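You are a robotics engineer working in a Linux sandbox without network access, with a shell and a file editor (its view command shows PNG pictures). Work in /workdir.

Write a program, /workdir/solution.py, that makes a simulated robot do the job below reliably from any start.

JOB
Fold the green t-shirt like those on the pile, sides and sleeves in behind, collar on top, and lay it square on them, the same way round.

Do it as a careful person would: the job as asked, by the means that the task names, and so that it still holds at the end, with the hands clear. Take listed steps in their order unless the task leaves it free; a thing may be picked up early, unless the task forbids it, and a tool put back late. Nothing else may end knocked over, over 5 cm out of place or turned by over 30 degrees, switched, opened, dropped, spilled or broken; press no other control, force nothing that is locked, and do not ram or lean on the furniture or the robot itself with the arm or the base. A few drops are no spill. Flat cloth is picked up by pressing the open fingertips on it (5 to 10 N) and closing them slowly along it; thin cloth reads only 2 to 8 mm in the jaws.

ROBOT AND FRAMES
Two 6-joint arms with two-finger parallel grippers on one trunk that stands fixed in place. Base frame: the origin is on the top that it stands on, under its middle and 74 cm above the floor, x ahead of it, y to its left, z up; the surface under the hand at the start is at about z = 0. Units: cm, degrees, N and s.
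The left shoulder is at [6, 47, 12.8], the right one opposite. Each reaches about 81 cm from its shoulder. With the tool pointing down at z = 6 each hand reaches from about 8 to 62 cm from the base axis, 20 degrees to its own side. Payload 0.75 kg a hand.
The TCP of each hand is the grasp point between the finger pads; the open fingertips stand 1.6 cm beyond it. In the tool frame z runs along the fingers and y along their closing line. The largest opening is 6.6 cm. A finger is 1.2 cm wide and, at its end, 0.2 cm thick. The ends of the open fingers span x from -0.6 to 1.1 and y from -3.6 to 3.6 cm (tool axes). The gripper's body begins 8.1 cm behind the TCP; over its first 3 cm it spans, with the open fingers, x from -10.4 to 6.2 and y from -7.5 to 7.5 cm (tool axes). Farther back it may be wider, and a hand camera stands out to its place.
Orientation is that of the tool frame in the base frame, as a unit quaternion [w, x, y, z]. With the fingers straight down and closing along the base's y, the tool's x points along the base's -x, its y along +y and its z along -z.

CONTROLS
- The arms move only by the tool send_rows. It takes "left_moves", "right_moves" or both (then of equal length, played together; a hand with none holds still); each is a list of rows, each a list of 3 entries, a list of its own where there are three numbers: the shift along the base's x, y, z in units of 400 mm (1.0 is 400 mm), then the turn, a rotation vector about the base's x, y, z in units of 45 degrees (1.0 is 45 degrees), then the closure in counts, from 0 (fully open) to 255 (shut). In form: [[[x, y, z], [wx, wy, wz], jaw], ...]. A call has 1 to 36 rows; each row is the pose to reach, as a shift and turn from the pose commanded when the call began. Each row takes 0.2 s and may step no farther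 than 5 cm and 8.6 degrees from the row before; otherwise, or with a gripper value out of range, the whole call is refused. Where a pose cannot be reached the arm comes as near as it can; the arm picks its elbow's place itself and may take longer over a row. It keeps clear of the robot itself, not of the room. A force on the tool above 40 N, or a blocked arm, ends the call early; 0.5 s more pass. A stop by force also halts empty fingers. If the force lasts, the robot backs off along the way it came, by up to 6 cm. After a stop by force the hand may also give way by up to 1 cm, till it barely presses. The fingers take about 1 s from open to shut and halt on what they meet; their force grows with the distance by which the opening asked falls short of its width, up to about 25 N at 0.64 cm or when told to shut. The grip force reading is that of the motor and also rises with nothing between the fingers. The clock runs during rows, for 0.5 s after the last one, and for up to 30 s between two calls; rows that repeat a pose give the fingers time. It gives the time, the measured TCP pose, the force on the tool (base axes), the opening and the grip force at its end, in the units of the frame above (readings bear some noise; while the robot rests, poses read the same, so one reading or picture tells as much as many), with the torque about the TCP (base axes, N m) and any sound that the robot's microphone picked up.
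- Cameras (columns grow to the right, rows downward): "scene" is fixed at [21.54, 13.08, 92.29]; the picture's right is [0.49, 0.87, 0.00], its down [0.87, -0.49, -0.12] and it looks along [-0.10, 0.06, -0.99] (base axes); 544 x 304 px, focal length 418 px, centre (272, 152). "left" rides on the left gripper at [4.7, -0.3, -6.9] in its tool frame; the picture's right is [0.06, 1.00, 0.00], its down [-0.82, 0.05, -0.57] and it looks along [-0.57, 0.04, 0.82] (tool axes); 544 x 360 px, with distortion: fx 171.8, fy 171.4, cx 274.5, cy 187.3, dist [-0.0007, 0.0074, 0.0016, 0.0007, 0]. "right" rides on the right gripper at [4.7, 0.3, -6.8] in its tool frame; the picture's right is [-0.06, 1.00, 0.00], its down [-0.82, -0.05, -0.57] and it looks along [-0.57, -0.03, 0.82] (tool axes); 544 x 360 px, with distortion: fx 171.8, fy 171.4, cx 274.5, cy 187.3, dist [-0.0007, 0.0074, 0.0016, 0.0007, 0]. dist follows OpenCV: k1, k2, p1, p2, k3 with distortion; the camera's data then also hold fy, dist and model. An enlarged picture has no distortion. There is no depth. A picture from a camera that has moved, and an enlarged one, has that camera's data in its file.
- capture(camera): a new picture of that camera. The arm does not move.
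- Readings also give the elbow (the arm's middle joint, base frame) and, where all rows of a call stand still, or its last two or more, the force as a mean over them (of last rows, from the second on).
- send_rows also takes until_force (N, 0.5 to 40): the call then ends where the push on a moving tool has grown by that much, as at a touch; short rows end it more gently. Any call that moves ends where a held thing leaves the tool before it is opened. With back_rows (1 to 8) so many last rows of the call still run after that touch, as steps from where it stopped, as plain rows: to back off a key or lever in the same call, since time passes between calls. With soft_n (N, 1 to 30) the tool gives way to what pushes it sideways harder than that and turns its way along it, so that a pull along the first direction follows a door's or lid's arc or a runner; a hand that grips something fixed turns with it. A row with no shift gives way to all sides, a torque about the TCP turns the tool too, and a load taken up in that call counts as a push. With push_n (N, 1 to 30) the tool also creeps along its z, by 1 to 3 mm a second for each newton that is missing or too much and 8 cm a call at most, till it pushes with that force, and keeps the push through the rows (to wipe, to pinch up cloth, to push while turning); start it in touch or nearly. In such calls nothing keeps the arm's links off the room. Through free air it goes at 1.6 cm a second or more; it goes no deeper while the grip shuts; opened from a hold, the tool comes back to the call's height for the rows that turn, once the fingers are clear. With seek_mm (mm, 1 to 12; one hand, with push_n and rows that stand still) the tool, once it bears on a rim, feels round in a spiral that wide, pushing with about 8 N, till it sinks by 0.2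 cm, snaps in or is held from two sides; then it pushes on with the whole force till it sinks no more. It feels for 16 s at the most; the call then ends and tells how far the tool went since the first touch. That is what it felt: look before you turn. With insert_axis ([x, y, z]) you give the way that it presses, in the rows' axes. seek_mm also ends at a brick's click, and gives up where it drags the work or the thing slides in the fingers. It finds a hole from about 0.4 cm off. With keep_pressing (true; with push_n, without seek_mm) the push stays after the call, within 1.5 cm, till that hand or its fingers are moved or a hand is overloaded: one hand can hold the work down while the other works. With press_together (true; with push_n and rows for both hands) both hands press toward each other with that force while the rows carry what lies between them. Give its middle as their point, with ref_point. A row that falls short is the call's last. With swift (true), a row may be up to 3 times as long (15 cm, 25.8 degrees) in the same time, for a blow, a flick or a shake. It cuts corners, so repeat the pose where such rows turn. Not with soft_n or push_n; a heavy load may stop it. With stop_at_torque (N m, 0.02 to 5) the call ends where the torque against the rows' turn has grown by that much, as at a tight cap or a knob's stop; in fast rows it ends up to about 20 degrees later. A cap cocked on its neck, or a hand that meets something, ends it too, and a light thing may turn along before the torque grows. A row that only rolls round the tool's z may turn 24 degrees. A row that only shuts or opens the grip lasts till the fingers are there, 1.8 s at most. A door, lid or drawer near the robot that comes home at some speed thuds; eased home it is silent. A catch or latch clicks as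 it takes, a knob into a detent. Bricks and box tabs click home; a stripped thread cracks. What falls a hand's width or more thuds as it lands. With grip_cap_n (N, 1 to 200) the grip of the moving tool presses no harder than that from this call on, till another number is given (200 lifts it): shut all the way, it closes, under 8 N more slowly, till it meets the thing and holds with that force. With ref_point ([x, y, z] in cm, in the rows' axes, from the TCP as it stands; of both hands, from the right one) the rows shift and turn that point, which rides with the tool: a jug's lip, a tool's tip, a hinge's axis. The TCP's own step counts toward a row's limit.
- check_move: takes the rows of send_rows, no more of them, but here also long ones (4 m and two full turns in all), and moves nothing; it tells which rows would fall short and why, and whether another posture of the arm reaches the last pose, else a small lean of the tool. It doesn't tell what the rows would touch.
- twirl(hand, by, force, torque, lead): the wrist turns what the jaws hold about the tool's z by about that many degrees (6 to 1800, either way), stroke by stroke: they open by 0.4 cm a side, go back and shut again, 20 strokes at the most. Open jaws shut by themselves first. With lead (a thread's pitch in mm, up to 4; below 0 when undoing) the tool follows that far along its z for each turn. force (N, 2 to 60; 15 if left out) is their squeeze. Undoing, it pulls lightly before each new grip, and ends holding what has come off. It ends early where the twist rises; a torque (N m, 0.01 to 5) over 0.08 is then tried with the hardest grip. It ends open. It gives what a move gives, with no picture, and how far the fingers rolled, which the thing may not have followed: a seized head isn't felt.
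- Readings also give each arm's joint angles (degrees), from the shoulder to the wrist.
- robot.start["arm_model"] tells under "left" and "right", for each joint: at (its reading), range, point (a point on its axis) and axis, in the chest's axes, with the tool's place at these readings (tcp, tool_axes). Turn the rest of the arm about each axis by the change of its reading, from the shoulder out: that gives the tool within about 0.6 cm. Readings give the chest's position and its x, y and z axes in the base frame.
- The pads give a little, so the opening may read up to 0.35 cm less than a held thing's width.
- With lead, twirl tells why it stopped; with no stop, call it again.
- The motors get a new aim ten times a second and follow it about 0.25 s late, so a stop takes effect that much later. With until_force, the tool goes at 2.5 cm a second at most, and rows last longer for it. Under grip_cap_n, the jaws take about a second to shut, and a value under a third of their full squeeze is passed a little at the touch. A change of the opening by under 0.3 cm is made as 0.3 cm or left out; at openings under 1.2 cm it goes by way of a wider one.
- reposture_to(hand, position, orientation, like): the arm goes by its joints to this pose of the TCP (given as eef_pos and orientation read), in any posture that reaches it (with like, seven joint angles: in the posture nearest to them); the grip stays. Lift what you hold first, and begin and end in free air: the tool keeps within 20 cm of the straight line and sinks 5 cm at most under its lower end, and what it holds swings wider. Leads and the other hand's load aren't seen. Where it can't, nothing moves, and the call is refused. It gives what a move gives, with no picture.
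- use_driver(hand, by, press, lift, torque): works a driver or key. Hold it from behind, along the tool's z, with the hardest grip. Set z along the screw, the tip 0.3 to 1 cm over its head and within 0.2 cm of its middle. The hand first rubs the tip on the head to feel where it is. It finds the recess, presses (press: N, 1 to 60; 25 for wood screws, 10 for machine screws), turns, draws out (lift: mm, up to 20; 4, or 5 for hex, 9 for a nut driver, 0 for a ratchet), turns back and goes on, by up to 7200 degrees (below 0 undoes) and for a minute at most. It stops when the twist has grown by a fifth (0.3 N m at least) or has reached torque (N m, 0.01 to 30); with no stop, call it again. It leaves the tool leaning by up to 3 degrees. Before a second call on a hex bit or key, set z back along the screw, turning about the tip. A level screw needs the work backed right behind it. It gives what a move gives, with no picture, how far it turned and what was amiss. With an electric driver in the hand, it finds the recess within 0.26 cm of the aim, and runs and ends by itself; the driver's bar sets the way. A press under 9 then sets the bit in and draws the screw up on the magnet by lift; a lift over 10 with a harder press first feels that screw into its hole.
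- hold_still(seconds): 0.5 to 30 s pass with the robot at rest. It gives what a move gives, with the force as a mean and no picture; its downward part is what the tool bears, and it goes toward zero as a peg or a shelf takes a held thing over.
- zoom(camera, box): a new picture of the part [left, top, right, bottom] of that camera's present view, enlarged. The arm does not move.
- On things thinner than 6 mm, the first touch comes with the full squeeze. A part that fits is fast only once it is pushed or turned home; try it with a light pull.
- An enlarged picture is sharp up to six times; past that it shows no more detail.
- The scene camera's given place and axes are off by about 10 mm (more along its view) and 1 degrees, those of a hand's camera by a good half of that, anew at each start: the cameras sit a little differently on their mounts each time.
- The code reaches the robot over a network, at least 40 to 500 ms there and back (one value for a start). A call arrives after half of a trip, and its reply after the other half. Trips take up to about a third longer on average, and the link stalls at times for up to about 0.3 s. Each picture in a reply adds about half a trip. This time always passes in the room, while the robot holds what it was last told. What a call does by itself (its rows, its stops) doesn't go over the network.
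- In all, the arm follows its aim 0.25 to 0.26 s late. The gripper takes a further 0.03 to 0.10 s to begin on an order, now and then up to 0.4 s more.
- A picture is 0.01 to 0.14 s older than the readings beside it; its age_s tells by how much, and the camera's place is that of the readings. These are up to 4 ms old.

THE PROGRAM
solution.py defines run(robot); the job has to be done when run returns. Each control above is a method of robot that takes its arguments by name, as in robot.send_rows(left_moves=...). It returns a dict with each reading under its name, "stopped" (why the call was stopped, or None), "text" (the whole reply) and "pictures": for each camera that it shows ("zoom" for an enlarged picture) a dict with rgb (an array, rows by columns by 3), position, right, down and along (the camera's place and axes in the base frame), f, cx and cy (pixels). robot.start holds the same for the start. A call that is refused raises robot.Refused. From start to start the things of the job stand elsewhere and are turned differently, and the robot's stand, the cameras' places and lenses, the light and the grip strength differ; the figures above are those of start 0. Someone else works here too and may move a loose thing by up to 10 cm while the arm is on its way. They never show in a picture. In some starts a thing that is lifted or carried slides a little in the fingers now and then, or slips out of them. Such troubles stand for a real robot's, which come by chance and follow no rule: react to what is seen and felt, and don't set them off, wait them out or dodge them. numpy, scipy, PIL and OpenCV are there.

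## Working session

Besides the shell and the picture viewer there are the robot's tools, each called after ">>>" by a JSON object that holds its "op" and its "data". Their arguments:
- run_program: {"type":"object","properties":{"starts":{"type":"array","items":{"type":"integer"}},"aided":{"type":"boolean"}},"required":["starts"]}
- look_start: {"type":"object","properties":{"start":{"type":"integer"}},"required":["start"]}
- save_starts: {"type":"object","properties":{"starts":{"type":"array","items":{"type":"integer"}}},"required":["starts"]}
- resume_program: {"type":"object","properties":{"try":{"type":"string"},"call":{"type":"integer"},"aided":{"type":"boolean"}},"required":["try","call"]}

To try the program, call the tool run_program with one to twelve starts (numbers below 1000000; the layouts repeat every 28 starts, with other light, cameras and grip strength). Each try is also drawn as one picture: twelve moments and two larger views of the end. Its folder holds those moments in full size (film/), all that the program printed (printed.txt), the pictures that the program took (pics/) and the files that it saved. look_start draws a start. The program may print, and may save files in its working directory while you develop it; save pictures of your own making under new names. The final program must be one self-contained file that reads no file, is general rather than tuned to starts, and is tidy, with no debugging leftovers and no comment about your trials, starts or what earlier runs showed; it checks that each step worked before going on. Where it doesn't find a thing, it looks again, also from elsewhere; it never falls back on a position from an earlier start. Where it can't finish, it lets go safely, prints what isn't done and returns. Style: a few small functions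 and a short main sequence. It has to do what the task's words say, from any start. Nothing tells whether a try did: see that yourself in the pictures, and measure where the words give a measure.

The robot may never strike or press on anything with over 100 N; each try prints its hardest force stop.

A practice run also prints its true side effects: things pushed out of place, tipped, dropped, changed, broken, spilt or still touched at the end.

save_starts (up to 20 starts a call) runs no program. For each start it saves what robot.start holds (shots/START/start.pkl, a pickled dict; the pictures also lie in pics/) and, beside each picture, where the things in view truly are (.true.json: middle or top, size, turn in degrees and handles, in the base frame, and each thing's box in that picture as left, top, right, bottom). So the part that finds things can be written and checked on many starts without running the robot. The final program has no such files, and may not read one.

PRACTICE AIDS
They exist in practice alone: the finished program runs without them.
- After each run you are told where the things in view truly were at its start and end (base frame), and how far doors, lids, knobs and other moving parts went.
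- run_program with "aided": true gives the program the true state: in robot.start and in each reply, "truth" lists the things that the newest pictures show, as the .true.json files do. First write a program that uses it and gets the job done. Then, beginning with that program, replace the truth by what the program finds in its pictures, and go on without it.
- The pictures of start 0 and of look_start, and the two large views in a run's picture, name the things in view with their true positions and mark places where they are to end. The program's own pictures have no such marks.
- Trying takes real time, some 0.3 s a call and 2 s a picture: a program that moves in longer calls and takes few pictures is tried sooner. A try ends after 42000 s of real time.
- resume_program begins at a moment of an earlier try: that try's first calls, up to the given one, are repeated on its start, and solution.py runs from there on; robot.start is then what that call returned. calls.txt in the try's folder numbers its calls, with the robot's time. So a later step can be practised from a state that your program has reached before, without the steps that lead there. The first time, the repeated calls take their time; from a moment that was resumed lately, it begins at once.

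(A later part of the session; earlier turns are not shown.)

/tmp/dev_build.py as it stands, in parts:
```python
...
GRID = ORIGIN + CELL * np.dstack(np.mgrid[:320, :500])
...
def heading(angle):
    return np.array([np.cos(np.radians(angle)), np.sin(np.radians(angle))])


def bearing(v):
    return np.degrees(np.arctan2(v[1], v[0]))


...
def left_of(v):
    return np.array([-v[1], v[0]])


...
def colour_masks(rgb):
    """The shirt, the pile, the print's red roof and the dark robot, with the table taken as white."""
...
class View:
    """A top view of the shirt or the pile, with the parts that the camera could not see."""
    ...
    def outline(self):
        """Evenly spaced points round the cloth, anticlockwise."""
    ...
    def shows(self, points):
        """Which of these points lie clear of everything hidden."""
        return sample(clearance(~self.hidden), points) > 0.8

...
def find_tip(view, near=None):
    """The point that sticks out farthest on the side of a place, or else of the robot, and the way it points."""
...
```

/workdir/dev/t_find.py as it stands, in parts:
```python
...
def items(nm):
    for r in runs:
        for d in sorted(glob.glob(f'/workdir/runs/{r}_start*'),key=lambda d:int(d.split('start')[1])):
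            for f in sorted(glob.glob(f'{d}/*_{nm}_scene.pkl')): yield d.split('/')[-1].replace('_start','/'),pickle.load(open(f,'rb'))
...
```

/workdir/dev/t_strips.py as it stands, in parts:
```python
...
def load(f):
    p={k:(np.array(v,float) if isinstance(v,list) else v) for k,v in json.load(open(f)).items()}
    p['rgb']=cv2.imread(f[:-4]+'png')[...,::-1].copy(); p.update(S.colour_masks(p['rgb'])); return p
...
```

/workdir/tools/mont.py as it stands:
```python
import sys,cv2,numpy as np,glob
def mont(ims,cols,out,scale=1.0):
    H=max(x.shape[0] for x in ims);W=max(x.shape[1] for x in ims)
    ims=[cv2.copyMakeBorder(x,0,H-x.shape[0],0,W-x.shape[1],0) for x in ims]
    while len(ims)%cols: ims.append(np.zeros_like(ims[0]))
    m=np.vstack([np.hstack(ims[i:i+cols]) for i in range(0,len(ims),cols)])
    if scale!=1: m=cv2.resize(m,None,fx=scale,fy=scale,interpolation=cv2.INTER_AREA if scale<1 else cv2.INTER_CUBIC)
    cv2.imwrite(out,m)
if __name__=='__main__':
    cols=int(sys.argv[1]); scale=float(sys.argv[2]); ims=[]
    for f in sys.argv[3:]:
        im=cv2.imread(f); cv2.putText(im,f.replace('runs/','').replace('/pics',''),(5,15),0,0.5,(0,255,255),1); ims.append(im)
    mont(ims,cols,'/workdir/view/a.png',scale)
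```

```bash
cd /workdir; python3 - <<'EOF'
import glob,re,ast
import numpy as np
for r in sorted(glob.glob('runs/02[0-2]_*')):
    try: t=open(r+'/log.txt').read().splitlines()
    except: continue
    idx=[i for i,l in enumerate(t) if 'GRASP' in l and 'left' in l and 'right' in l]
    if not idx: continue
    ws=[re.findall(r'w=([\d.]+)',l) for l in t[idx[-1]-3:] if l.startswith('#') and 'rows' in l]
    ws=[w for w in ws if len(w)==2 and float(w[0])<1.5]
    print(r[5:].ljust(14),'L',' '.join(w[0] for w in ws[:16]),' | R',' '.join(w[1] for w in ws[:16]))
EOF
python3 - <<'EOF'
import pickle
d=pickle.load(open('/workdir/runs/022_start57/073_lifted_scene.pkl','rb')); print(d['reading']['text']); print(d['truth'])
EOF
```

```text
020_start29    L 0.72 0.66 0.66 0.66 0.66 0.66 0.66 0.66 0.66 0.66 0.63 0.63 0.63  | R 0.63 0.6 0.6 0.6 0.6 0.6 0.6 0.6 0.6 0.57 0.57 0.57 0.57
020_start32    L 0.78 0.73 0.73 0.73 0.73 0.73 0.73 0.71 0.71 0.69 0.69 0.69 0.69 0.69  | R 0.67 0.67 0.65 0.65 0.65 0.65 0.65 0.65 0.63 0.63 0.63 0.63 0.65 0.65
020_start39    L 0.78 0.73 0.73 0.73 0.73 0.73 0.73 0.73 0.73 0.73 0.73 0.74 0.74  | R 0.66 0.65 0.65 0.64 0.64 0.64 0.64 0.64 0.64 0.64 0.64 0.64 0.64
020_start45    L 0.63 0.59 0.55 0.55 0.55 0.55 0.55 0.52 0.52 0.52 0.52 0.52 0.52 0.52 0.52  | R 0.52 0.3 0.3 0.3 0.3 0.3 0.3 0.3 0.3 0.3 0.3 0.3 0.3 0.3 0.3
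020_start53    L 0.59 0.59 0.59 0.59 0.59 0.59 0.59 0.55 0.55 0.55 0.55 0.55 0.55 0.55 0.55  | R 0.55 0.33 0.33 0.33 0.33 0.33 0.33 0.33 0.33 0.33 0.33 0.33 0.33 0.33 0.33
020_start55    L 0.71 0.69 0.69 0.69 0.69 0.69 0.69 0.69 0.69 0.69 0.69 0.69 0.69  | R 0.57 0.57 0.57 0.57 0.57 0.57 0.56 0.56 0.56 0.56 0.56 0.56 0.56
020_start59    L 0.65 0.65 0.65 0.65 0.65 0.61 0.61 0.61 0.61 0.61 0.61 0.61 0.61 0.61  | R 0.72 0.68 0.68 0.68 0.68 0.68 0.68 0.68 0.68 0.68 0.68 0.68 0.68 0.68
020_start64    L 0.65 0.61 0.61 0.61 0.61 0.61 0.61 0.61 0.61 0.61 0.61 0.61 0.61 0.61  | R 0.61 0.6 0.6 0.58 0.58 0.58 0.58 0.58 0.58 0.58 0.58 0.58 0.58 0.58
020_start66    L 0.65 0.64 0.64 0.64 0.64 0.64 0.63 0.63 0.63 0.63 0.63 0.63 0.63  | R 0.63 0.62 0.6 0.6 0.6 0.59 0.58 0.58 0.58 0.58 0.58 0.58 0.58
020_start70    L 0.68 0.65 0.65 0.65 0.65 0.65 0.65 0.65 0.63 0.63 0.63 0.63 0.61 0.61 0.63 0.63  | R 0.51 0.49 0.49 0.49 0.49 0.49 0.49 0.47 0.47 0.47 0.47 0.47 0.47 0.47 0.47 0.47
020_start77    L 0.7 0.67 0.67 0.67 0.67 0.67 0.67 0.67 0.64 0.64 0.64 0.64 0.64 0.64 0.64  | R 0.73 0.7 0.7 0.7 0.7 0.7 0.7 0.7 0.7 0.7 0.7 0.7 0.7 0.73 0.73
020_start91    L 0.67 0.66 0.66 0.66 0.66 0.66 0.64 0.64 0.62 0.62 0.62 0.62 0.62 0.62 0.62 0.62  | R 0.62 0.62 0.61 0.61 0.61 0.61 0.61 0.61 0.53 0.53 0.53 0.53 0.51 0.53 0.53 0.53
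021_start105   L 0.62 0.62 0.62 0.62 0.62 0.62 0.62 0.62 0.62 0.62 0.62 0.62 0.62 0.62 0.62 0.62  | R 0.59 0.59 0.59 0.55 0.55 0.55 0.55 0.55 0.55 0.55 0.55 0.55 0.55 0.55 0.55 0.55
021_start119   L 0.6 0.56 0.56 0.56 0.56 0.56 0.56 0.56 0.56 0.56 0.56 0.56 0.56 0.56 0.56 0.56  | R 0.76 0.68 0.68 0.68 0.68 0.68 0.64 0.64 0.64 0.64 0.64 0.64 0.64 0.64 0.64 0.64
021_start51    L 0.68 0.66 0.66 0.66 0.66 0.66 0.66 0.64 0.64 0.64 0.66 0.66 0.66 0.66 0.66  | R 0.6 0.6 0.6 0.58 0.58 0.58 0.56 0.56 0.56 0.56 0.56 0.56 0.56 0.56 0.56
021_start54    L 0.59 0.59 0.59 0.59 0.59 0.59 0.55 0.59 0.59 0.59 0.59 0.59 0.59 0.55 0.55 0.55  | R 0.55 0.27 0.27 0.27 0.27 0.27 0.27 0.27 0.27 0.27 0.27 0.27 0.27 0.27 0.27 0.27
021_start60    L 0.73 0.71 0.71 0.71 0.71 0.71 0.71 0.71 0.69 0.69 0.69 0.69 0.69 0.67 0.67 0.67  | R 0.59 0.59 0.57 0.57 0.57 0.57 0.57 0.57 0.57 0.57 0.57 0.57 0.57 0.57 0.57 0.57
021_start67    L 0.61 0.61 0.61 0.61 0.61 0.61 0.61 0.61 0.61 0.61 0.61 0.61 0.61 0.61 0.61  | R 0.53 0.42 0.42 0.42 0.3 0.3 0.3 0.3 0.3 0.3 0.3 0.3 0.3 0.3 0.3
021_start73    L 0.53 0.5 0.5 0.5 0.5 0.5 0.5 0.5 0.5 0.5 0.5 0.5 0.5 0.5 0.5 0.5  | R 0.62 0.31 0.31 0.31 0.31 0.31 0.31 0.31 0.31 0.31 0.31 0.31 0.31 0.31 0.31 0.31
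021_start81    L 0.73 0.7 0.7 0.7 0.7 0.7 0.7 0.45 0.45 0.45 0.45 0.45 0.42 0.42 0.42  | R 0.73 0.7 0.7 0.7 0.7 0.7 0.66 0.66 0.66 0.66 0.66 0.66 0.66 0.66 0.66
021_start83    L 0.58 0.58 0.58 0.58 0.58 0.58 0.58 0.58 0.58 0.58 0.58 0.58 0.58 0.58 0.58  | R 0.75 0.71 0.71 0.71 0.68 0.68 0.68 0.68 0.68 0.68 0.68 0.68 0.68 0.68 0.68
021_start92    L 0.48 0.48 0.48 0.48 0.48 0.48 0.48 0.48 0.48 0.48 0.48 0.46 0.46 0.46 0.46 0.46  | R 0.68 0.37 0.37 0.37 0.35 0.35 0.35 0.35 0.35 0.35 0.35 0.35 0.35 0.35 0.35 0.35
021_start94    L 0.6 0.57 0.57 0.57 0.57 0.57 0.57 0.57 0.57 0.55 0.55 0.55 0.55 0.55 0.55  | R 0.62 0.62 0.6 0.6 0.6 0.6 0.6 0.6 0.6 0.57 0.57 0.57 0.57 0.57 0.57
021_start98    L 0.75 0.73 0.73 0.73 0.73 0.73 0.73 0.73 0.73 0.73 0.73 0.73 0.73 0.73 0.73 0.73  | R 0.68 0.64 0.62 0.62 0.44 0.42 0.42 0.42 0.42 0.42 0.42 0.42 0.4 0.4 0.4 0.4
022_start109   L 0.57 0.55 0.55 0.55 0.55 0.55 0.55 0.55 0.55 0.55 0.55 0.55 0.52 0.49 0.49  | R 0.65 0.65 0.62 0.62 0.62 0.62 0.6 0.6 0.6 0.6 0.6 0.6 0.6 0.55 0.55
022_start122   L 0.66 0.66 0.63 0.63 0.63 0.63 0.63 0.63 0.63 0.63 0.63 0.63 0.63 0.66 0.66  | R 0.59 0.59 0.56 0.56 0.56 0.56 0.56 0.56 0.56 0.53 0.53 0.53 0.53 0.56 0.56
022_start126   L 0.66 0.64 0.64 0.64 0.64 0.64 0.64 0.64 0.64 0.64 0.63 0.63 0.62 0.62 0.62 0.62  | R 0.69 0.57 0.57 0.56 0.55 0.55 0.55 0.55 0.55 0.55 0.55 0.55 0.55 0.55 0.55 0.55
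022_start154   L 0.72 0.69 0.69 0.69 0.69 0.69 0.69 0.69 0.69 0.69 0.69 0.69 0.69 0.69 0.66 0.66  | R 0.63 0.54 0.54 0.54 0.54 0.54 0.54 0.54 0.54 0.54 0.54 0.54 0.54 0.54 0.54 0.54
022_start52    L 0.65 0.65 0.61 0.61 0.61 0.61 0.61 0.61 0.61 0.61 0.61 0.61 0.61 0.61 0.61  | R 0.53 0.53 0.53 0.49 0.49 0.49 0.49 0.49 0.49 0.49 0.49 0.49 0.49 0.49 0.49
022_start56    L 0.63 0.59 0.59 0.59 0.59 0.59 0.59 0.59 0.59 0.59 0.55 0.55 0.55 0.55 0.55 0.55  | R 0.74 0.7 0.7 0.7 0.7 0.7 0.7 0.7 0.7 0.7 0.7 0.7 0.7 0.7 0.7 0.7
022_start57    L 0.58 0.58 0.58 0.58 0.58 0.58 0.58 0.58 0.58 0.58 0.58 0.58 0.56 0.56 0.56  | R 0.7 0.7 0.68 0.68 0.68 0.68 0.66 0.66 0.66 0.66 0.66 0.65 0.65 0.65 0.66
022_start61    L 0.76 0.7 0.7 0.7 0.7 0.7 0.7 0.69 0.69 0.69 0.69 0.69 0.69 0.69 0.7  | R 0.7 0.68 0.68 0.68 0.66 0.66 0.65 0.65 0.65 0.65 0.65 0.65 0.63 0.63 0.63
022_start78    L 0.61 0.61 0.61 0.46 0.46 0.46 0.46 0.46 0.46 0.46 0.46 0.46 0.46 0.46 0.46 0.46  | R 0.8 0.8 0.8 0.8 0.8 0.76 0.76 0.76 0.76 0.76 0.76 0.76 0.76 0.76 0.76 0.76
022_start79    L 0.59 0.58 0.58 0.58 0.58 0.58 0.58 0.58 0.58 0.58 0.58 0.58 0.58 0.58 0.58  | R 0.59 0.58 0.58 0.58 0.56 0.56 0.56 0.54 0.54 0.54 0.54 0.54 0.54 0.54 0.54
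022_start82    L 0.59 0.57 0.55 0.55 0.55 0.55 0.55 0.55 0.55 0.55 0.55 0.55 0.55 0.55 0.55 0.55  | R 0.66 0.64 0.62 0.62 0.59 0.53 0.53 0.53 0.51 0.51 0.51 0.51 0.51 0.51 0.51 0.51
022_start95    L 0.64 0.62 0.62 0.62 0.62 0.62 0.62 0.62 0.62 0.62 0.62 0.62 0.62 0.62 0.62  | R 0.82 0.52 0.52 0.52 0.5 0.5 0.5 0.5 0.5 0.5 0.5 0.5 0.5 0.5 0.5
time: 151.1
left_eef_pos: [41.24, 23.38, 14.42]
left_orientation: [0.188, 0.605, 0.759, -0.15]
left_wrist_force: [-3.3, 2.2, -1.3]
left_torque: [-0.04, -0.05, 0.01]
left_gripper_width: 0.58
left_grip_force: 24.4
left_joint angles: [23.6, 4.0, 0.0, 106.0, 27.0, 55.8, -66.1]
left_elbow: [13.3, 43.8, 42.31]
right_eef_pos: [44.3, 10.67, 13.43]
right_orientation: [-0.315, 0.727, -0.581, -0.187]
right_wrist_force: [7.5, 8.4, 0.3]
right_torque: [-0.01, 0.05, 0.04]
right_gripper_width: 0.68
right_grip_force: 9.9
right_joint angles: [50.5, 52.1, 0.0, 35.0, 25.2, 57.2, -59.3]
right_elbow: [23.4, -25.9, 26.52]
left joints allow a turn about the tool's z of: [110.0, -240.0]
right joints allow a turn about the tool's z of: [230.0, -110.0]
chest position: [-0.01, -0.01, 12.79]
chest axes: [[1.0, 0.0, 0.0], [0.0, 1.0, 0.0], [0.0, 0.0, 1.0]]
[{'name': 'green t-shirt', 'centre': [41.6, 15.6, 4.6], 'corners': [[52.2, 23.2, 1.9], [27.6, 22.3, 0.2], [31.9, 4.5, 2.2], [51.6, 5.8, 1.7]], 'top_z': 15.4, 'own_corners': [[29.9, 14.9, 0.2], [29.6, 11.0, 0.2], [42.4, 20.8, 0.8], [40.4, 10.3, 0.1]], 'lies_open': 0.25, 'neck': [52.3, 14.5, 0.2]}]
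```

```bash
cd /workdir; cat dev/t_stat.py; sed -n 1,60p dev/t_end.py; for r in 021 022; do grep -h "^SHIRT_LENGTH\|^FOLD_BACK\|^LEAD_ASIDE" $(ls -d runs/${r}_* | head -1)/solution.py; done
```

```text
import sys,pickle,glob,numpy as np,importlib.util
spec=importlib.util.spec_from_file_location('s','/tmp/dev_build.py'); S=importlib.util.module_from_spec(spec); spec.loader.exec_module(S)
def thing(d,n): return ([x for x in d['truth'] or [] if n in x['name']] or [None])[0]
P=pickle.load(open('/workdir/dev/piles.pkl','rb')); rows=[]
for r in sys.argv[1:]:
    s=int(r.split('start')[-1]); fs=sorted(glob.glob(r+'/*_end_scene.pkl'))
    if not fs: continue
    d=pickle.load(open(fs[-1],'rb')); g=thing(d,'green'); y=thing(d,'yellow') or P.get(s%28)
    if not g or not y: continue
    c=np.array(y['centre'][:2]); up=S.heading(y['yaw']+90); lf=S.left_of(up)
    loc=lambda q:np.array([(np.array(q[:2])-c)@up,(np.array(q[:2])-c)@lf])
    C=np.array([loc(q) for q in g['corners']]); F=C[C[:,0]>0]; B=C[C[:,0]<0]
    if len(F)!=2: continue
    F=F[np.argsort(-F[:,1])]; B=B[np.argsort(-B[:,1])]
    rot=lambda E:-np.degrees(np.arctan2(E[0,0]-E[1,0],E[0,1]-E[1,1]))
    n=loc(g['neck'])
    p=pickle.load(open(sorted(glob.glob(r+'/*_placed_scene.pkl'))[-1],'rb'))
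    L,R=[S.read_pose(p['reading'],h)[:3] for h in S.HANDS]
    rows.append([y['yaw']+90,*c,*F.mean(0),*B.mean(0),*n,rot(F),rot(B),np.degrees(np.arctan2((F-B).mean(0)[1],(F-B).mean(0)[0])),F[0,1]-F[1,1],B[0,1]-B[1,1]])
    print('%-12s L%2d'%(r[5:].replace('_start','/'),s%28),'brg %3.0f at %4.1f %5.1f | front %4.1f %4.1f back %5.1f %4.1f neck %4.1f %4.1f | rotF %3.0f rotB %3.0f axis %3.0f | wF %4.1f wB %4.1f'%tuple(rows[-1]))
A=np.array(rows); print('mean',A.mean(0).round(1)); print('sd  ',A.std(0).round(1))
pickle.dump(A,open('/tmp/A.pkl','wb'))
"""t_end.py out cols stage run_dirs...: top views of a stage in the true frame of the pile"""
import sys,pickle,glob,cv2,numpy as np,importlib.util
sys.path.insert(0,'/workdir/tools')
from mont import mont
spec=importlib.util.spec_from_file_location('s','/tmp/dev_build.py'); S=importlib.util.module_from_spec(spec); spec.loader.exec_module(S)
def load(f):
    d=pickle.load(open(f,'rb')); p=dict(d['pic']); p.update(S.colour_masks(p['rgb'])); return d,p
def thing(d,n): return ([x for x in d['truth'] or [] if n in x['name']] or [None])[0]
ims=[]; K=int(__import__('os').environ.get('K',10)); H=int(__import__("os").environ.get("H",19))
for r in sys.argv[4:]:
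    first=sorted(glob.glob(r+'/*_scene.pkl'))[0]
    d0,p0=load(first); y0=thing(d0,'yellow')
    try: v=S.View(p0,'pile',3.5); off=S.find_oblong(v,S.heading(y0['yaw']+90)).middle-y0['centre'][:2]
    except Exception as e: off=np.zeros(2)
    for st in sys.argv[3].split(','):
      for f in sorted(glob.glob(f'{r}/*_{st}_scene.pkl'))[-1:]:
        d,p=load(f); y=thing(d,'yellow') or y0; g=thing(d,'green')
        if y is None:
            for k in range(0,28):
                pass
            sid=int(r.split('start')[-1])%28
            import json
            T=[x for j in glob.glob(f'/workdir/shots/{sid}/**/*.true.json',recursive=True) for x in (lambda t:t if isinstance(t,list) else t.get('things',[]))(json.load(open(j))) if 'yellow' in x['name']]
            if T: y=T[0]
            else:
                o=S.find_oblong(S.View(p0,'pile',3.5),np.array([1.,0])); y=dict(centre=np.r_[o.middle,0],yaw=S.bearing(o.up)-90); print('   (no truth for pile)')
        if y0 is None: y0=y; off=S.find_oblong(S.View(p0,'pile',3.5),S.heading(y0['yaw']+90)).middle-y0['centre'][:2]
        c=np.array(y['centre'][:2]); up=S.heading(y['yaw']+90); lf=S.left_of(up)
        a,b=np.mgrid[H:-H:2*H*K*1j,H:-H:2*H*K*1j]
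        pts=np.dstack([c+off+a[...,None]*up+b[...,None]*lf,np.full(a.shape,4.6)])
        u,w=S.project(p,pts); im=cv2.remap(np.ascontiguousarray(p['rgb'][...,::-1]),u.astype(np.float32),w.astype(np.float32),cv2.INTER_CUBIC)
        im=np.clip(im*(190/np.percentile(p['rgb'],90))*1.25,0,255).astype(np.uint8)
        loc=lambda q:np.array([(np.array(q[:2])-c)@up,(np.array(q[:2])-c)@lf])
        px=lambda l:(int((H-l[1])*K),int((H-l[0])*K))
        cv2.rectangle(im,px((12.2,10.75)),px((-12.2,-10.75)),(255,255,255),1)
        name=r.split('runs/')[-1].replace('_start','/')+' '+st
        if g:
            for q in g['corners']+[g['neck']]: cv2.circle(im,px(loc(q)),3,(0,0,255),-1)
            for q in g['own_corners']: cv2.circle(im,px(loc(q)),3,(255,0,0),-1)
            print(name,'corners',[loc(q).round(1).tolist() for q in g['corners']],'neck',loc(g['neck']).round(1),'top',g['top_z'],'pile moved',np.round(c-y0['centre'][:2],1),y['yaw']-y0['yaw'])
        cv2.putText(im,name,(4,14),0,.5,(0,0,255),1); ims.append(im)
mont(ims,int(sys.argv[2]),sys.argv[1])
SHIRT_LENGTH, PRINT_AT, FOLD_AT = 46.7, 16.85, 24.7     # from the collar to the hem, the print and the cross fold
FOLD_BACK = 10.5                            # the fingertips end this far behind the pile's middle
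SHIRT_LENGTH, PRINT_AT, FOLD_AT = 46.7, 16.85, 24.7     # from the collar to the hem, the print and the cross fold
FOLD_BACK = 10.7                            # the fingertips end this far behind the pile's middle
```

```bash
cd /workdir; python3 dev/t_stat.py runs/021_* runs/022_*; python3 - <<'EOF'
import sys,pickle,glob,numpy as np,importlib.util
spec=importlib.util.spec_from_file_location('s','/tmp/dev_build.py'); S=importlib.util.module_from_spec(spec); spec.loader.exec_module(S)
def thing(d,n): return ([x for x in d['truth'] or [] if n in x['name']] or [None])[0]
P=pickle.load(open('/workdir/dev/piles.pkl','rb'))
for r in sorted(glob.glob('/workdir/runs/02[12]_*')):
    s=int(r.split('start')[-1]); fs=sorted(glob.glob(r+'/*_end_scene.pkl'))
    if not fs: continue
    d=pickle.load(open(fs[-1],'rb')); g=thing(d,'green'); y=thing(d,'yellow') or P.get(s%28)
    if not g or not y: continue
    c=np.array(y['centre'][:2]); up=S.heading(y['yaw']+90); lf=S.left_of(up)
    loc=lambda q:np.r_[(np.array(q[:2])-c)@up,(np.array(q[:2])-c)@lf,q[2]].round(1).tolist()
    print(r[14:],[loc(q) for q in g['own_corners']],g['top_z'])
print(y)
EOF
```

```text
021/105      L21 brg -13 at 22.9 -23.0 | front 10.1  0.8 back -12.8  0.3 neck 11.5  0.6 | rotF   3 rotB   0 axis   1 | wF 22.5 wB 18.6
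021/119      L 7 brg -25 at 14.2 -24.4 | front 10.7 -0.2 back -12.5  0.7 neck 12.0  0.4 | rotF   2 rotB  -3 axis  -2 | wF 21.3 wB 19.1
021/51       L23 brg  25 at 19.8 -22.7 | front 12.4 -1.4 back -10.6 -0.8 neck 13.0 -1.7 | rotF   3 rotB   3 axis  -1 | wF 21.6 wB 18.9
021/54       L26 brg -16 at 17.2 -23.2 | front 11.2  1.7 back -11.1  0.5 neck 11.7  2.8 | rotF   3 rotB   6 axis   3 | wF 20.2 wB 19.0
021/60       L 4 brg -15 at 14.1 -25.5 | front 10.6 -0.5 back -12.4  0.5 neck 11.7 -1.8 | rotF  -1 rotB   0 axis  -3 | wF 21.3 wB 17.1
021/67       L11 brg  16 at 24.3 -25.6 | front 10.4 -1.3 back -11.7 -0.4 neck 12.3 -0.8 | rotF  -0 rotB   2 axis  -2 | wF 23.0 wB 20.3
021/73       L17 brg  -5 at 18.5 -25.5 | front  9.9  1.0 back -11.7  0.2 neck 11.7  2.4 | rotF   1 rotB   2 axis   2 | wF 23.0 wB 19.5
021/83       L27 brg  20 at 22.2 -13.9 | front 10.4  0.1 back -12.0 -0.1 neck 11.3 -0.1 | rotF   4 rotB   2 axis   1 | wF 21.7 wB 19.9
021/92       L 8 brg  -3 at 20.5 -24.1 | front 11.0  0.2 back -11.8  0.2 neck 13.4 -0.3 | rotF  -1 rotB  -2 axis  -0 | wF 20.5 wB 21.0
021/94       L10 brg  -1 at 22.0  -9.7 | front 10.1 -1.3 back -12.2  0.6 neck 11.4 -2.0 | rotF  -9 rotB  -2 axis  -5 | wF 21.1 wB 18.4
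021/98       L14 brg -29 at 21.9 -15.9 | front 13.4  0.1 back  -4.5 -7.6 neck 13.9 -3.3 | rotF   8 rotB  15 axis  23 | wF 18.6 wB 17.9
022/122      L10 brg  -3 at 21.6  -9.3 | front 10.8 -0.7 back -11.9  0.3 neck 12.3 -0.7 | rotF  -3 rotB  -1 axis  -2 | wF 21.0 wB 18.2
022/126      L14 brg -29 at 21.9 -15.9 | front 10.0 -0.7 back -12.3 -0.0 neck 11.3 -1.6 | rotF   0 rotB   2 axis  -2 | wF 22.6 wB 19.8
022/154      L14 brg -42 at 17.5 -12.3 | front 11.3  0.3 back -11.2 -0.2 neck 12.7  1.2 | rotF   1 rotB   3 axis   1 | wF 22.0 wB 19.0
022/52       L24 brg  17 at 17.1 -24.4 | front 10.3 -2.6 back -12.0  0.3 neck 11.3 -2.8 | rotF  -7 rotB  -4 axis  -8 | wF 19.9 wB 19.5
022/56       L 0 brg -16 at 13.8 -23.4 | front 10.3 -0.3 back -11.5  0.5 neck 11.8  0.2 | rotF  -0 rotB  -4 axis  -2 | wF 21.2 wB 19.6
022/57       L 1 brg  13 at  5.8 -25.3 | front  9.6  0.4 back -11.5  1.3 neck 11.3  0.2 | rotF   1 rotB  -1 axis  -2 | wF 22.0 wB 17.9
022/61       L 5 brg  26 at 17.0 -21.5 | front  8.2 -2.0 back -14.1  0.7 neck  9.2 -0.4 | rotF  -6 rotB  -4 axis  -7 | wF 20.9 wB 18.7
022/78       L22 brg   0 at  4.8 -24.3 | front 10.9 -1.3 back -11.6  1.2 neck 12.4 -2.5 | rotF  -5 rotB  -6 axis  -6 | wF 22.0 wB 19.0
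022/79       L23 brg  27 at 20.6 -22.5 | front 11.8 -1.0 back -11.5 -0.2 neck 12.5 -1.5 | rotF   2 rotB  -3 axis  -2 | wF 20.9 wB 18.6
022/82       L26 brg -17 at 16.4 -23.0 | front 11.7  0.4 back -11.5 -0.4 neck 12.6  1.1 | rotF   2 rotB   2 axis   2 | wF 21.6 wB 19.9
022/95       L11 brg  16 at 24.3 -25.6 | front 10.6 -1.3 back -12.0 -0.3 neck 12.0 -0.3 | rotF   0 rotB   1 axis  -3 | wF 20.3 wB 18.9
mean [ -2.5  18.1 -21.   10.7  -0.4 -11.6  -0.1  12.   -0.5  -0.1   0.3  -0.6
  21.3  19. ]
sd   [19.7  5.1  5.3  1.   1.   1.7  1.7  0.9  1.6  3.9  4.4  5.9  1.   0.9]
021_start105 [[7.7, 3.9, 5.0], [6.6, -3.6, 5.0], [3.5, 4.8, 5.5], [4.7, -3.1, 4.7]] 7.8
021_start119 [[7.9, 4.3, 5.1], [6.8, -2.5, 4.7], [4.2, 4.4, 6.3], [3.3, -4.4, 5.1]] 7.6
021_start51 [[8.1, 3.4, 4.8], [5.4, -1.1, 5.3], [6.6, 2.5, 5.9], [5.9, -4.8, 5.0]] 8.3
021_start54 [[8.7, 4.1, 5.1], [6.8, 0.5, 5.0], [4.0, 6.9, 5.5], [5.2, -3.7, 6.2]] 8.5
021_start60 [[8.0, 5.3, 4.9], [8.3, -2.1, 5.7], [2.7, 5.0, 6.0], [5.0, -4.7, 6.0]] 7.9
021_start67 [[8.4, 5.6, 5.2], [3.9, 1.6, 5.1], [5.7, 1.7, 6.4], [3.4, -3.7, 4.9]] 8.2
021_start73 [[9.7, 3.2, 5.2], [8.2, -1.2, 5.7], [4.9, 2.7, 5.7], [4.7, -3.8, 5.9]] 7.8
021_start83 [[7.9, 4.6, 5.2], [6.5, -4.3, 6.0], [4.3, 4.5, 5.7], [3.3, -1.3, 5.7]] 7.8
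021_start92 [[4.8, -0.4, 4.7], [5.8, -0.1, 4.5], [2.7, 2.9, 5.7], [2.3, -4.2, 5.0]] 8.2
021_start94 [[8.4, 2.2, 5.2], [5.3, -0.7, 5.0], [3.5, 1.7, 6.0], [4.7, -5.1, 5.2]] 8.2
021_start98 [[7.4, 1.9, 2.9], [4.1, -14.8, 0.2], [8.0, -1.7, 2.7], [6.4, -3.8, 2.7]] 9.3
022_start122 [[8.4, 1.8, 5.1], [4.1, 0.2, 4.8], [3.9, 3.7, 5.6], [3.9, -5.2, 5.5]] 8.1
022_start126 [[8.1, 5.2, 5.1], [7.9, -2.7, 5.7], [4.4, 2.6, 5.2], [4.6, -3.6, 5.1]] 8.2
022_start154 [[7.8, 6.2, 5.0], [6.2, -2.2, 5.1], [5.7, 3.9, 5.2], [4.6, -3.6, 5.7]] 8.7
022_start52 [[7.9, 2.8, 5.2], [5.8, -2.9, 6.1], [4.2, 1.8, 5.6], [1.8, -6.6, 6.1]] 8.6
022_start56 [[9.2, 2.4, 4.6], [8.7, -5.2, 4.7], [3.9, 5.4, 6.3], [3.1, -5.0, 5.1]] 7.7
022_start57 [[7.8, 5.6, 5.2], [8.7, 1.3, 5.6], [3.6, 5.5, 5.5], [3.6, -3.0, 5.8]] 8.3
022_start61 [[7.1, 3.9, 4.7], [0.6, -0.4, 5.4], [3.1, 1.6, 5.9], [-0.7, -6.4, 4.9]] 8.0
022_start78 [[8.4, 1.8, 5.2], [8.2, -5.7, 5.2], [5.0, 5.0, 5.8], [5.5, -3.8, 4.7]] 8.0
022_start79 [[8.9, 2.3, 5.2], [5.0, 0.1, 6.0], [5.2, 5.2, 6.3], [4.4, -4.5, 5.2]] 8.1
022_start82 [[7.7, 2.5, 5.0], [6.7, -2.4, 4.8], [4.6, 3.3, 5.5], [5.7, -4.9, 5.3]] 7.9
022_start95 [[8.5, 3.4, 4.6], [2.9, 0.2, 5.3], [3.8, 2.8, 6.1], [3.1, -5.5, 5.3]] 8.3
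{'name': 'folded yellow t-shirt', 'centre': [24.3, -25.6, 3.1], 'size': [21.5, 24.4, 2.1], 'yaw': -74.0, 'tilt': 0, 'foot_top_z': [2.1, 4.1]}
```

>>> {"op": "save_starts", "data": {"starts": [1008,1009,1010,1011,1012,1013,1014,1015,1016,1017,1018,1019,1020,1021,1022,1023,1024,1025,1026,1027]}}

```text
shots/1008: start.pkl, pics/000_scene.true.json, pics/000_right.true.json, pics/000_left.true.json
shots/1009: start.pkl, pics/000_scene.true.json, pics/000_right.true.json, pics/000_left.true.json
shots/1010: start.pkl, pics/000_scene.true.json, pics/000_right.true.json, pics/000_left.true.json
shots/1011: start.pkl, pics/000_scene.true.json, pics/000_right.true.json, pics/000_left.true.json
shots/1012: start.pkl, pics/000_scene.true.json, pics/000_right.true.json, pics/000_left.true.json
shots/1013: start.pkl, pics/000_scene.true.json, pics/000_right.true.json, pics/000_left.true.json
shots/1014: start.pkl, pics/000_scene.true.json, pics/000_right.true.json, pics/000_left.true.json
shots/1015: start.pkl, pics/000_scene.true.json, pics/000_right.true.json, pics/000_left.true.json
shots/1016: start.pkl, pics/000_scene.true.json, pics/000_right.true.json, pics/000_left.true.json
shots/1017: start.pkl, pics/000_scene.true.json, pics/000_right.true.json, pics/000_left.true.json
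shots/1018: start.pkl, pics/000_scene.true.json, pics/000_right.true.json, pics/000_left.true.json
shots/1019: start.pkl, pics/000_scene.true.json, pics/000_right.true.json, pics/000_left.true.json
shots/1020: start.pkl, pics/000_scene.true.json, pics/000_right.true.json, pics/000_left.true.json
shots/1021: start.pkl, pics/000_scene.true.json, pics/000_right.true.json, pics/000_left.true.json
shots/1022: start.pkl, pics/000_scene.true.json, pics/000_right.true.json, pics/000_left.true.json
shots/1023: start.pkl, pics/000_scene.true.json, pics/000_right.true.json, pics/000_left.true.json
shots/1024: start.pkl, pics/000_scene.true.json, pics/000_right.true.json, pics/000_left.true.json
shots/1025: start.pkl, pics/000_scene.true.json, pics/000_right.true.json, pics/000_left.true.json
shots/1026: start.pkl, pics/000_scene.true.json, pics/000_right.true.json, pics/000_left.true.json
shots/1027: start.pkl, pics/000_scene.true.json, pics/000_right.true.json, pics/000_left.true.json
```

```bash
cd /workdir; ls shots/4 shots/4/*/; cat > dev/t_tip.py <<'EOF'
"""find_tip on every first view of the heap"""
import sys,glob,json,pickle,cv2,numpy as np,importlib.util,os
sys.path.insert(0,'/workdir/tools')
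from mont import mont
spec=importlib.util.spec_from_file_location('s','/tmp/dev_build.py'); S=importlib.util.module_from_spec(spec); spec.loader.exec_module(S)
def load(f):
    p={k:(np.array(v,float) if isinstance(v,list) else v) for k,v in json.load(open(f)).items()}
    p['rgb']=cv2.imread(f[:-4]+'png')[...,::-1].copy(); p.update(S.colour_masks(p['rgb'])); return p
def pics():
    for r in sorted(glob.glob('/workdir/runs/01[89]_*')+glob.glob('/workdir/runs/02[0-9]_*')):
        fs=sorted(glob.glob(r+'/pics/*_scene.json'))
        if len(fs)>2: yield r.split('/')[-1],int(r.split('start')[-1]),load(fs[2])
    for r in sorted(glob.glob('/workdir/shots/*')):
        p=dict(pickle.load(open(r+'/start.pkl','rb'))['pictures']['scene']); p.update(S.colour_masks(p['rgb']))
        yield 'shot'+r.split('/')[-1],int(r.split('/')[-1]),p
if __name__=='__main__':
  rows=[]
  for name,s,p in pics():
    v=S.View(p,'shirt',1.5)
    try: o=v.outline()
    except S.Failed: rows.append((s%28,name,'not in view')); continue
    m=S.GRID[v.patch].mean(0); share=v.shows(o).mean()
    try: tip,out=S.find_tip(v); res='tip %5.1f %5.1f r %4.1f brg %4.0f'%(*tip,np.linalg.norm(tip-m),S.bearing(out)%360)
    except S.Failed as e: res=type(e).__name__
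    rows.append((s%28,name,'area %3.0f share %.2f %s'%(v.patch.sum()*S.CELL**2,share,res)))
  for r in sorted(rows): print('L%2d %-13s %s'%r)
EOF
python3 dev/t_tip.py
```

```text
shots/4:
pics
start.pkl

shots/4/pics/:
000_left.json
000_left.png
000_left.true.json
000_right.json
000_right.png
000_right.true.json
000_scene.json
000_scene.png
000_scene.true.json
L 0 018_start0    area 343 share 1.00 tip   6.2   5.0 r 14.2 brg  162
L 0 018_start28   area 359 share 1.00 tip   5.7   3.3 r 14.5 brg  161
L 0 022_start56   area 366 share 0.94 tip   6.8   5.0 r 14.6 brg  161
L 0 024_start308  area 364 share 1.00 tip   4.4   4.8 r 14.6 brg  162
L 0 shot0         area 317 share 0.76 tip   6.2   4.9 r 13.4 brg  163
L 0 shot1008      area 362 share 1.00 tip   5.9   3.9 r 14.7 brg  161
L 0 shot28        area 359 share 1.00 tip   5.7   3.3 r 14.5 brg  161
L 1 020_start29   area 358 share 0.93 tip  -3.4  17.0 r 14.3 brg  196
L 1 022_start57   area 348 share 1.00 tip  -1.9  15.0 r 14.3 brg  195
L 1 024_start309  area 311 share 0.90 Hidden
L 1 shot1         area 337 share 0.94 Hidden
L 1 shot1009      area 359 share 1.00 tip  -2.8  16.2 r 14.4 brg  196
L 1 shot29        area 361 share 0.93 tip  -3.5  17.0 r 14.4 brg  195
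L 2 019_start30   area 367 share 0.93 tip   2.6  15.2 r 14.6 brg  185
L 2 023_start282  area 348 share 0.93 tip   0.7  14.0 r 14.2 brg  183
L 2 shot1010      area 347 share 1.00 tip  -1.5  14.5 r 14.1 brg  184
L 2 shot2         area 345 share 0.94 tip  -0.3  16.7 r 14.2 brg  182
L 3 019_start31   area 347 share 0.93 tip   5.7  15.2 r 14.3 brg  191
L 3 020_start59   area 358 share 0.92 tip   7.3  15.5 r 14.4 brg  192
L 3 023_start283  area 365 share 0.92 tip   4.7  15.2 r 14.6 brg  191
L 3 shot1011      area 349 share 1.00 tip   7.3  16.0 r 14.3 brg  192
L 3 shot3         area 351 share 0.93 tip   6.8  16.0 r 14.4 brg  191
L 4 020_start32   area 368 share 0.93 tip   2.4  12.0 r 14.6 brg  193
L 4 021_start60   area 346 share 0.92 tip   4.0  12.8 r 14.1 brg  189
L 4 024_start312  area 300 share 0.88 tip   9.3  27.7 r 11.5 brg  130
L 4 shot1012      area 342 share 0.86 Hidden
L 4 shot4         area 351 share 0.93 tip   0.9  13.8 r 14.3 brg  189
L 5 019_start33   area 355 share 1.00 tip   7.3  16.4 r 14.3 brg  181
L 5 022_start61   area 365 share 0.94 tip   7.0  19.3 r 14.6 brg  180
L 5 023_start285  area 356 share 0.93 tip   9.3  20.4 r 14.4 brg  180
L 5 shot1013      area 379 share 1.00 tip   9.3  18.5 r 14.8 brg  182
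L 5 shot5         area 374 share 0.93 tip   9.2  18.5 r 14.8 brg  181
L 6 019_start34   area 353 share 1.00 tip   5.5  19.0 r 14.3 brg  160
L 6 024_start314  area 375 share 0.93 tip   7.8  18.7 r 14.7 brg  163
L 6 shot1014      area 360 share 1.00 tip   5.9  21.3 r 14.4 brg  161
L 6 shot6         area 353 share 1.00 tip   7.8  18.8 r 14.4 brg  161
L 7 018_start35   area 352 share 1.00 tip   7.3  15.8 r 14.4 brg  160
L 7 018_start7    area 377 share 1.00 tip   7.2  17.6 r 14.7 brg  159
L 7 019_start63   area 354 share 1.00 tip   7.5  14.7 r 14.3 brg  160
L 7 020_start91   area 352 share 1.00 tip   6.4  17.5 r 14.3 brg  157
L 7 021_start119  area 361 share 1.00 tip   7.1  15.9 r 14.5 brg  158
L 7 023_start287  area 356 share 1.00 tip   7.2  16.9 r 14.5 brg  159
L 7 shot1015      area 343 share 1.00 tip   9.2  16.0 r 14.2 brg  160
L 7 shot7         area 377 share 1.00 tip   7.2  17.6 r 14.7 brg  159
L 8 018_start36   area 348 share 1.00 tip   8.2  22.2 r 14.1 brg  172
L 8 018_start8    area 378 share 0.88 tip   8.8  20.8 r 14.5 brg  174
L 8 020_start64   area 379 share 0.93 tip  10.6  20.8 r 14.8 brg  174
L 8 021_start92   area 364 share 1.00 tip   7.8  18.7 r 14.5 brg  172
L 8 024_start316  area 351 share 1.00 tip  10.3  19.3 r 14.2 brg  174
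L 8 shot1016      area 346 share 1.00 tip   6.0  19.1 r 14.1 brg  172
L 8 shot8         area 378 share 0.88 tip   8.8  20.9 r 14.5 brg  174
L 9 018_start9    area 356 share 1.00 tip   2.3  14.7 r 14.5 brg  157
L 9 019_start37   area 338 share 1.00 tip   3.3  15.4 r 14.1 brg  159
L 9 023_start289  area 346 share 1.00 tip   1.0  16.7 r 14.1 brg  157
L 9 shot1017      area 276 share 0.79 Hidden
L 9 shot9         area 356 share 1.00 tip   2.3  14.6 r 14.5 brg  158
L10 018_start10   area 354 share 0.94 tip   7.7  12.3 r 14.3 brg  190
L10 019_start38   area 351 share 0.92 tip  10.2  12.0 r 14.4 brg  190
L10 020_start66   area 359 share 1.00 tip   7.0  11.8 r 14.5 brg  190
L10 021_start94   area 357 share 1.00 tip   6.3   9.7 r 14.5 brg  189
L10 022_start122  area 365 share 0.87 tip  10.3  11.9 r 14.5 brg  190
L10 024_start318  area 351 share 0.93 tip   9.8  13.4 r 14.3 brg  190
L10 shot10        area 353 share 0.93 tip   7.6  12.6 r 14.3 brg  189
L10 shot1018      area 367 share 0.93 tip   7.9  10.5 r 14.6 brg  189
L11 018_start11   area 352 share 1.00 tip   3.9  10.1 r 14.4 brg  166
L11 020_start39   area 363 share 1.00 tip   3.9  12.0 r 14.6 brg  165
L11 021_start67   area 352 share 1.00 tip   1.6   9.2 r 14.3 brg  167
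L11 022_start95   area 344 share 1.00 tip   4.6   9.8 r 14.1 brg  167
L11 024_start319  area 369 share 1.00 tip   5.1  10.7 r 14.7 brg  167
L11 shot1019      area 360 share 0.92 tip   4.2   9.8 r 14.5 brg  167
L11 shot11        area 351 share 1.00 tip   3.9  10.1 r 14.4 brg  166
L12 019_start40   area 351 share 1.00 tip   7.9   3.0 r 14.2 brg  205
L12 023_start292  area 356 share 1.00 tip   5.8   5.8 r 14.3 brg  205
L12 shot1020      area 351 share 0.93 tip   5.8   5.5 r 14.3 brg  205
L12 shot12        area 342 share 1.00 tip   7.2   7.3 r 14.1 brg  205
L13 019_start41   area 362 share 1.00 tip   1.3  12.6 r 14.5 brg  193
L13 023_start293  area 350 share 1.00 tip   4.0  13.3 r 14.3 brg  193
L13 shot1021      area 361 share 0.93 tip   1.3  13.3 r 14.5 brg  194
L13 shot13        area 383 share 0.93 tip   3.1  14.8 r 14.9 brg  195
L14 018_start14   area 335 share 0.82 Hidden
L14 019_start42   area 363 share 1.00 tip   7.8  19.0 r 14.3 brg  161
L14 020_start70   area 369 share 0.89 tip   8.2  18.5 r 14.5 brg  163
L14 021_start98   area 356 share 1.00 tip   7.6  18.6 r 14.3 brg  162
L14 022_start126  area 345 share 1.00 tip   7.0  17.6 r 14.3 brg  161
L14 022_start154  area 372 share 1.00 tip   8.5  19.8 r 14.6 brg  163
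L14 023_start294  area 351 share 1.00 tip   9.8  18.3 r 14.3 brg  160
L14 shot1022      area 367 share 1.00 tip   9.3  18.6 r 14.5 brg  162
L14 shot14        area 336 share 0.81 Hidden
L15 shot1023      area 342 share 1.00 tip   8.6  23.9 r 14.1 brg  158
L15 shot15        area 359 share 1.00 tip  10.9  23.0 r 14.3 brg  160
L16 023_start296  area 344 share 0.93 tip  -1.1   9.0 r 14.1 brg  199
L16 shot1024      area 346 share 0.92 tip  -1.0  12.5 r 14.2 brg  200
L16 shot16        area 351 share 0.94 tip  -0.8  14.0 r 14.4 brg  199
L17 020_start45   area 347 share 0.92 tip   3.0  13.7 r 14.3 brg  183
L17 021_start73   area 335 share 1.00 tip   4.1  13.8 r 14.0 brg  183
L17 024_start325  area 346 share 1.00 tip   4.7  13.8 r 14.3 brg  184
L17 shot1025      area 362 share 0.91 tip   5.3  14.8 r 14.5 brg  185
L17 shot17        area 352 share 1.00 tip   2.1  12.5 r 14.4 brg  185
L18 023_start298  area 370 share 0.92 tip   5.8  15.0 r 14.5 brg  174
L18 shot1026      area 346 share 1.00 tip   3.8  15.5 r 14.2 brg  172
L18 shot18        area 377 share 1.00 tip   5.8  14.0 r 14.8 brg  172
L19 shot1027      area 365 share 0.93 tip  -1.4  14.9 r 14.4 brg  174
L19 shot19        area 341 share 0.94 tip  -2.5  14.2 r 14.1 brg  174
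L20 shot20        area 343 share 1.00 tip   2.8  17.8 r 14.1 brg  164
L21 019_start49   area 347 share 1.00 tip   5.5  17.5 r 14.3 brg  174
L21 020_start77   area 358 share 1.00 tip   5.8  18.0 r 14.5 brg  175
L21 021_start105  area 334 share 0.98 tip   4.2  17.0 r 14.0 brg  173
L21 024_start329  area 315 share 0.86 tip   6.2  19.7 r 14.0 brg  172
L21 shot21        area 361 share 0.93 tip   4.8  19.3 r 14.4 brg  175
L22 019_start50   area 360 share 0.92 tip   0.7  14.9 r 14.4 brg  178
L22 022_start78   area 360 share 0.93 tip   4.0  15.5 r 14.5 brg  178
L22 024_start330  area 349 share 1.00 tip   4.3  14.8 r 14.3 brg  180
L22 shot22        area 350 share 0.93 tip   1.6  15.5 r 14.2 brg  178
L23 021_start51   area 367 share 1.00 tip   3.5   7.7 r 14.7 brg  184
L23 022_start79   area 359 share 1.00 tip   6.0   9.5 r 14.5 brg  186
L23 024_start331  area 364 share 0.93 tip   6.5   9.8 r 14.5 brg  186
L23 shot23        area 348 share 1.00 tip   5.8   8.2 r 14.3 brg  184
L24 022_start52   area 368 share 1.00 tip   9.7  10.0 r 14.6 brg  176
L24 023_start304  area 371 share 0.93 tip   7.5  11.3 r 14.7 brg  177
L24 shot24        area 365 share 0.92 tip   8.1  10.9 r 14.6 brg  176
L25 018_start25   area 356 share 0.93 tip  -0.8  10.0 r 14.4 brg  195
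L25 020_start53   area 351 share 0.92 tip   3.0  10.9 r 14.2 brg  195
L25 021_start81   area 361 share 0.94 tip   0.5  10.0 r 14.6 brg  194
L25 022_start109  area 353 share 0.93 tip   0.0   8.1 r 14.4 brg  195
L25 023_start305  area 354 share 0.92 tip   1.2  10.0 r 14.3 brg  195
L25 shot25        area 355 share 0.92 tip  -0.8  10.0 r 14.4 brg  195
L26 021_start54   area 357 share 1.00 tip   3.4  20.9 r 14.4 brg  166
L26 022_start82   area 321 share 0.77 tip   6.0  18.4 r 15.6 brg  167
L26 shot26        area 348 share 1.00 tip   7.1  19.7 r 14.2 brg  165
L27 018_start27   area 358 share 1.00 tip  -3.7  24.8 r 14.5 brg  158
L27 020_start55   area 345 share 1.00 tip  -2.4  22.9 r 14.1 brg  159
L27 021_start83   area 327 share 0.94 Hidden
L27 024_start335  area 355 share 1.00 tip  -2.4  23.9 r 14.3 brg  157
L27 shot27        area 357 share 0.94 tip  -3.6  24.8 r 14.4 brg  158
```

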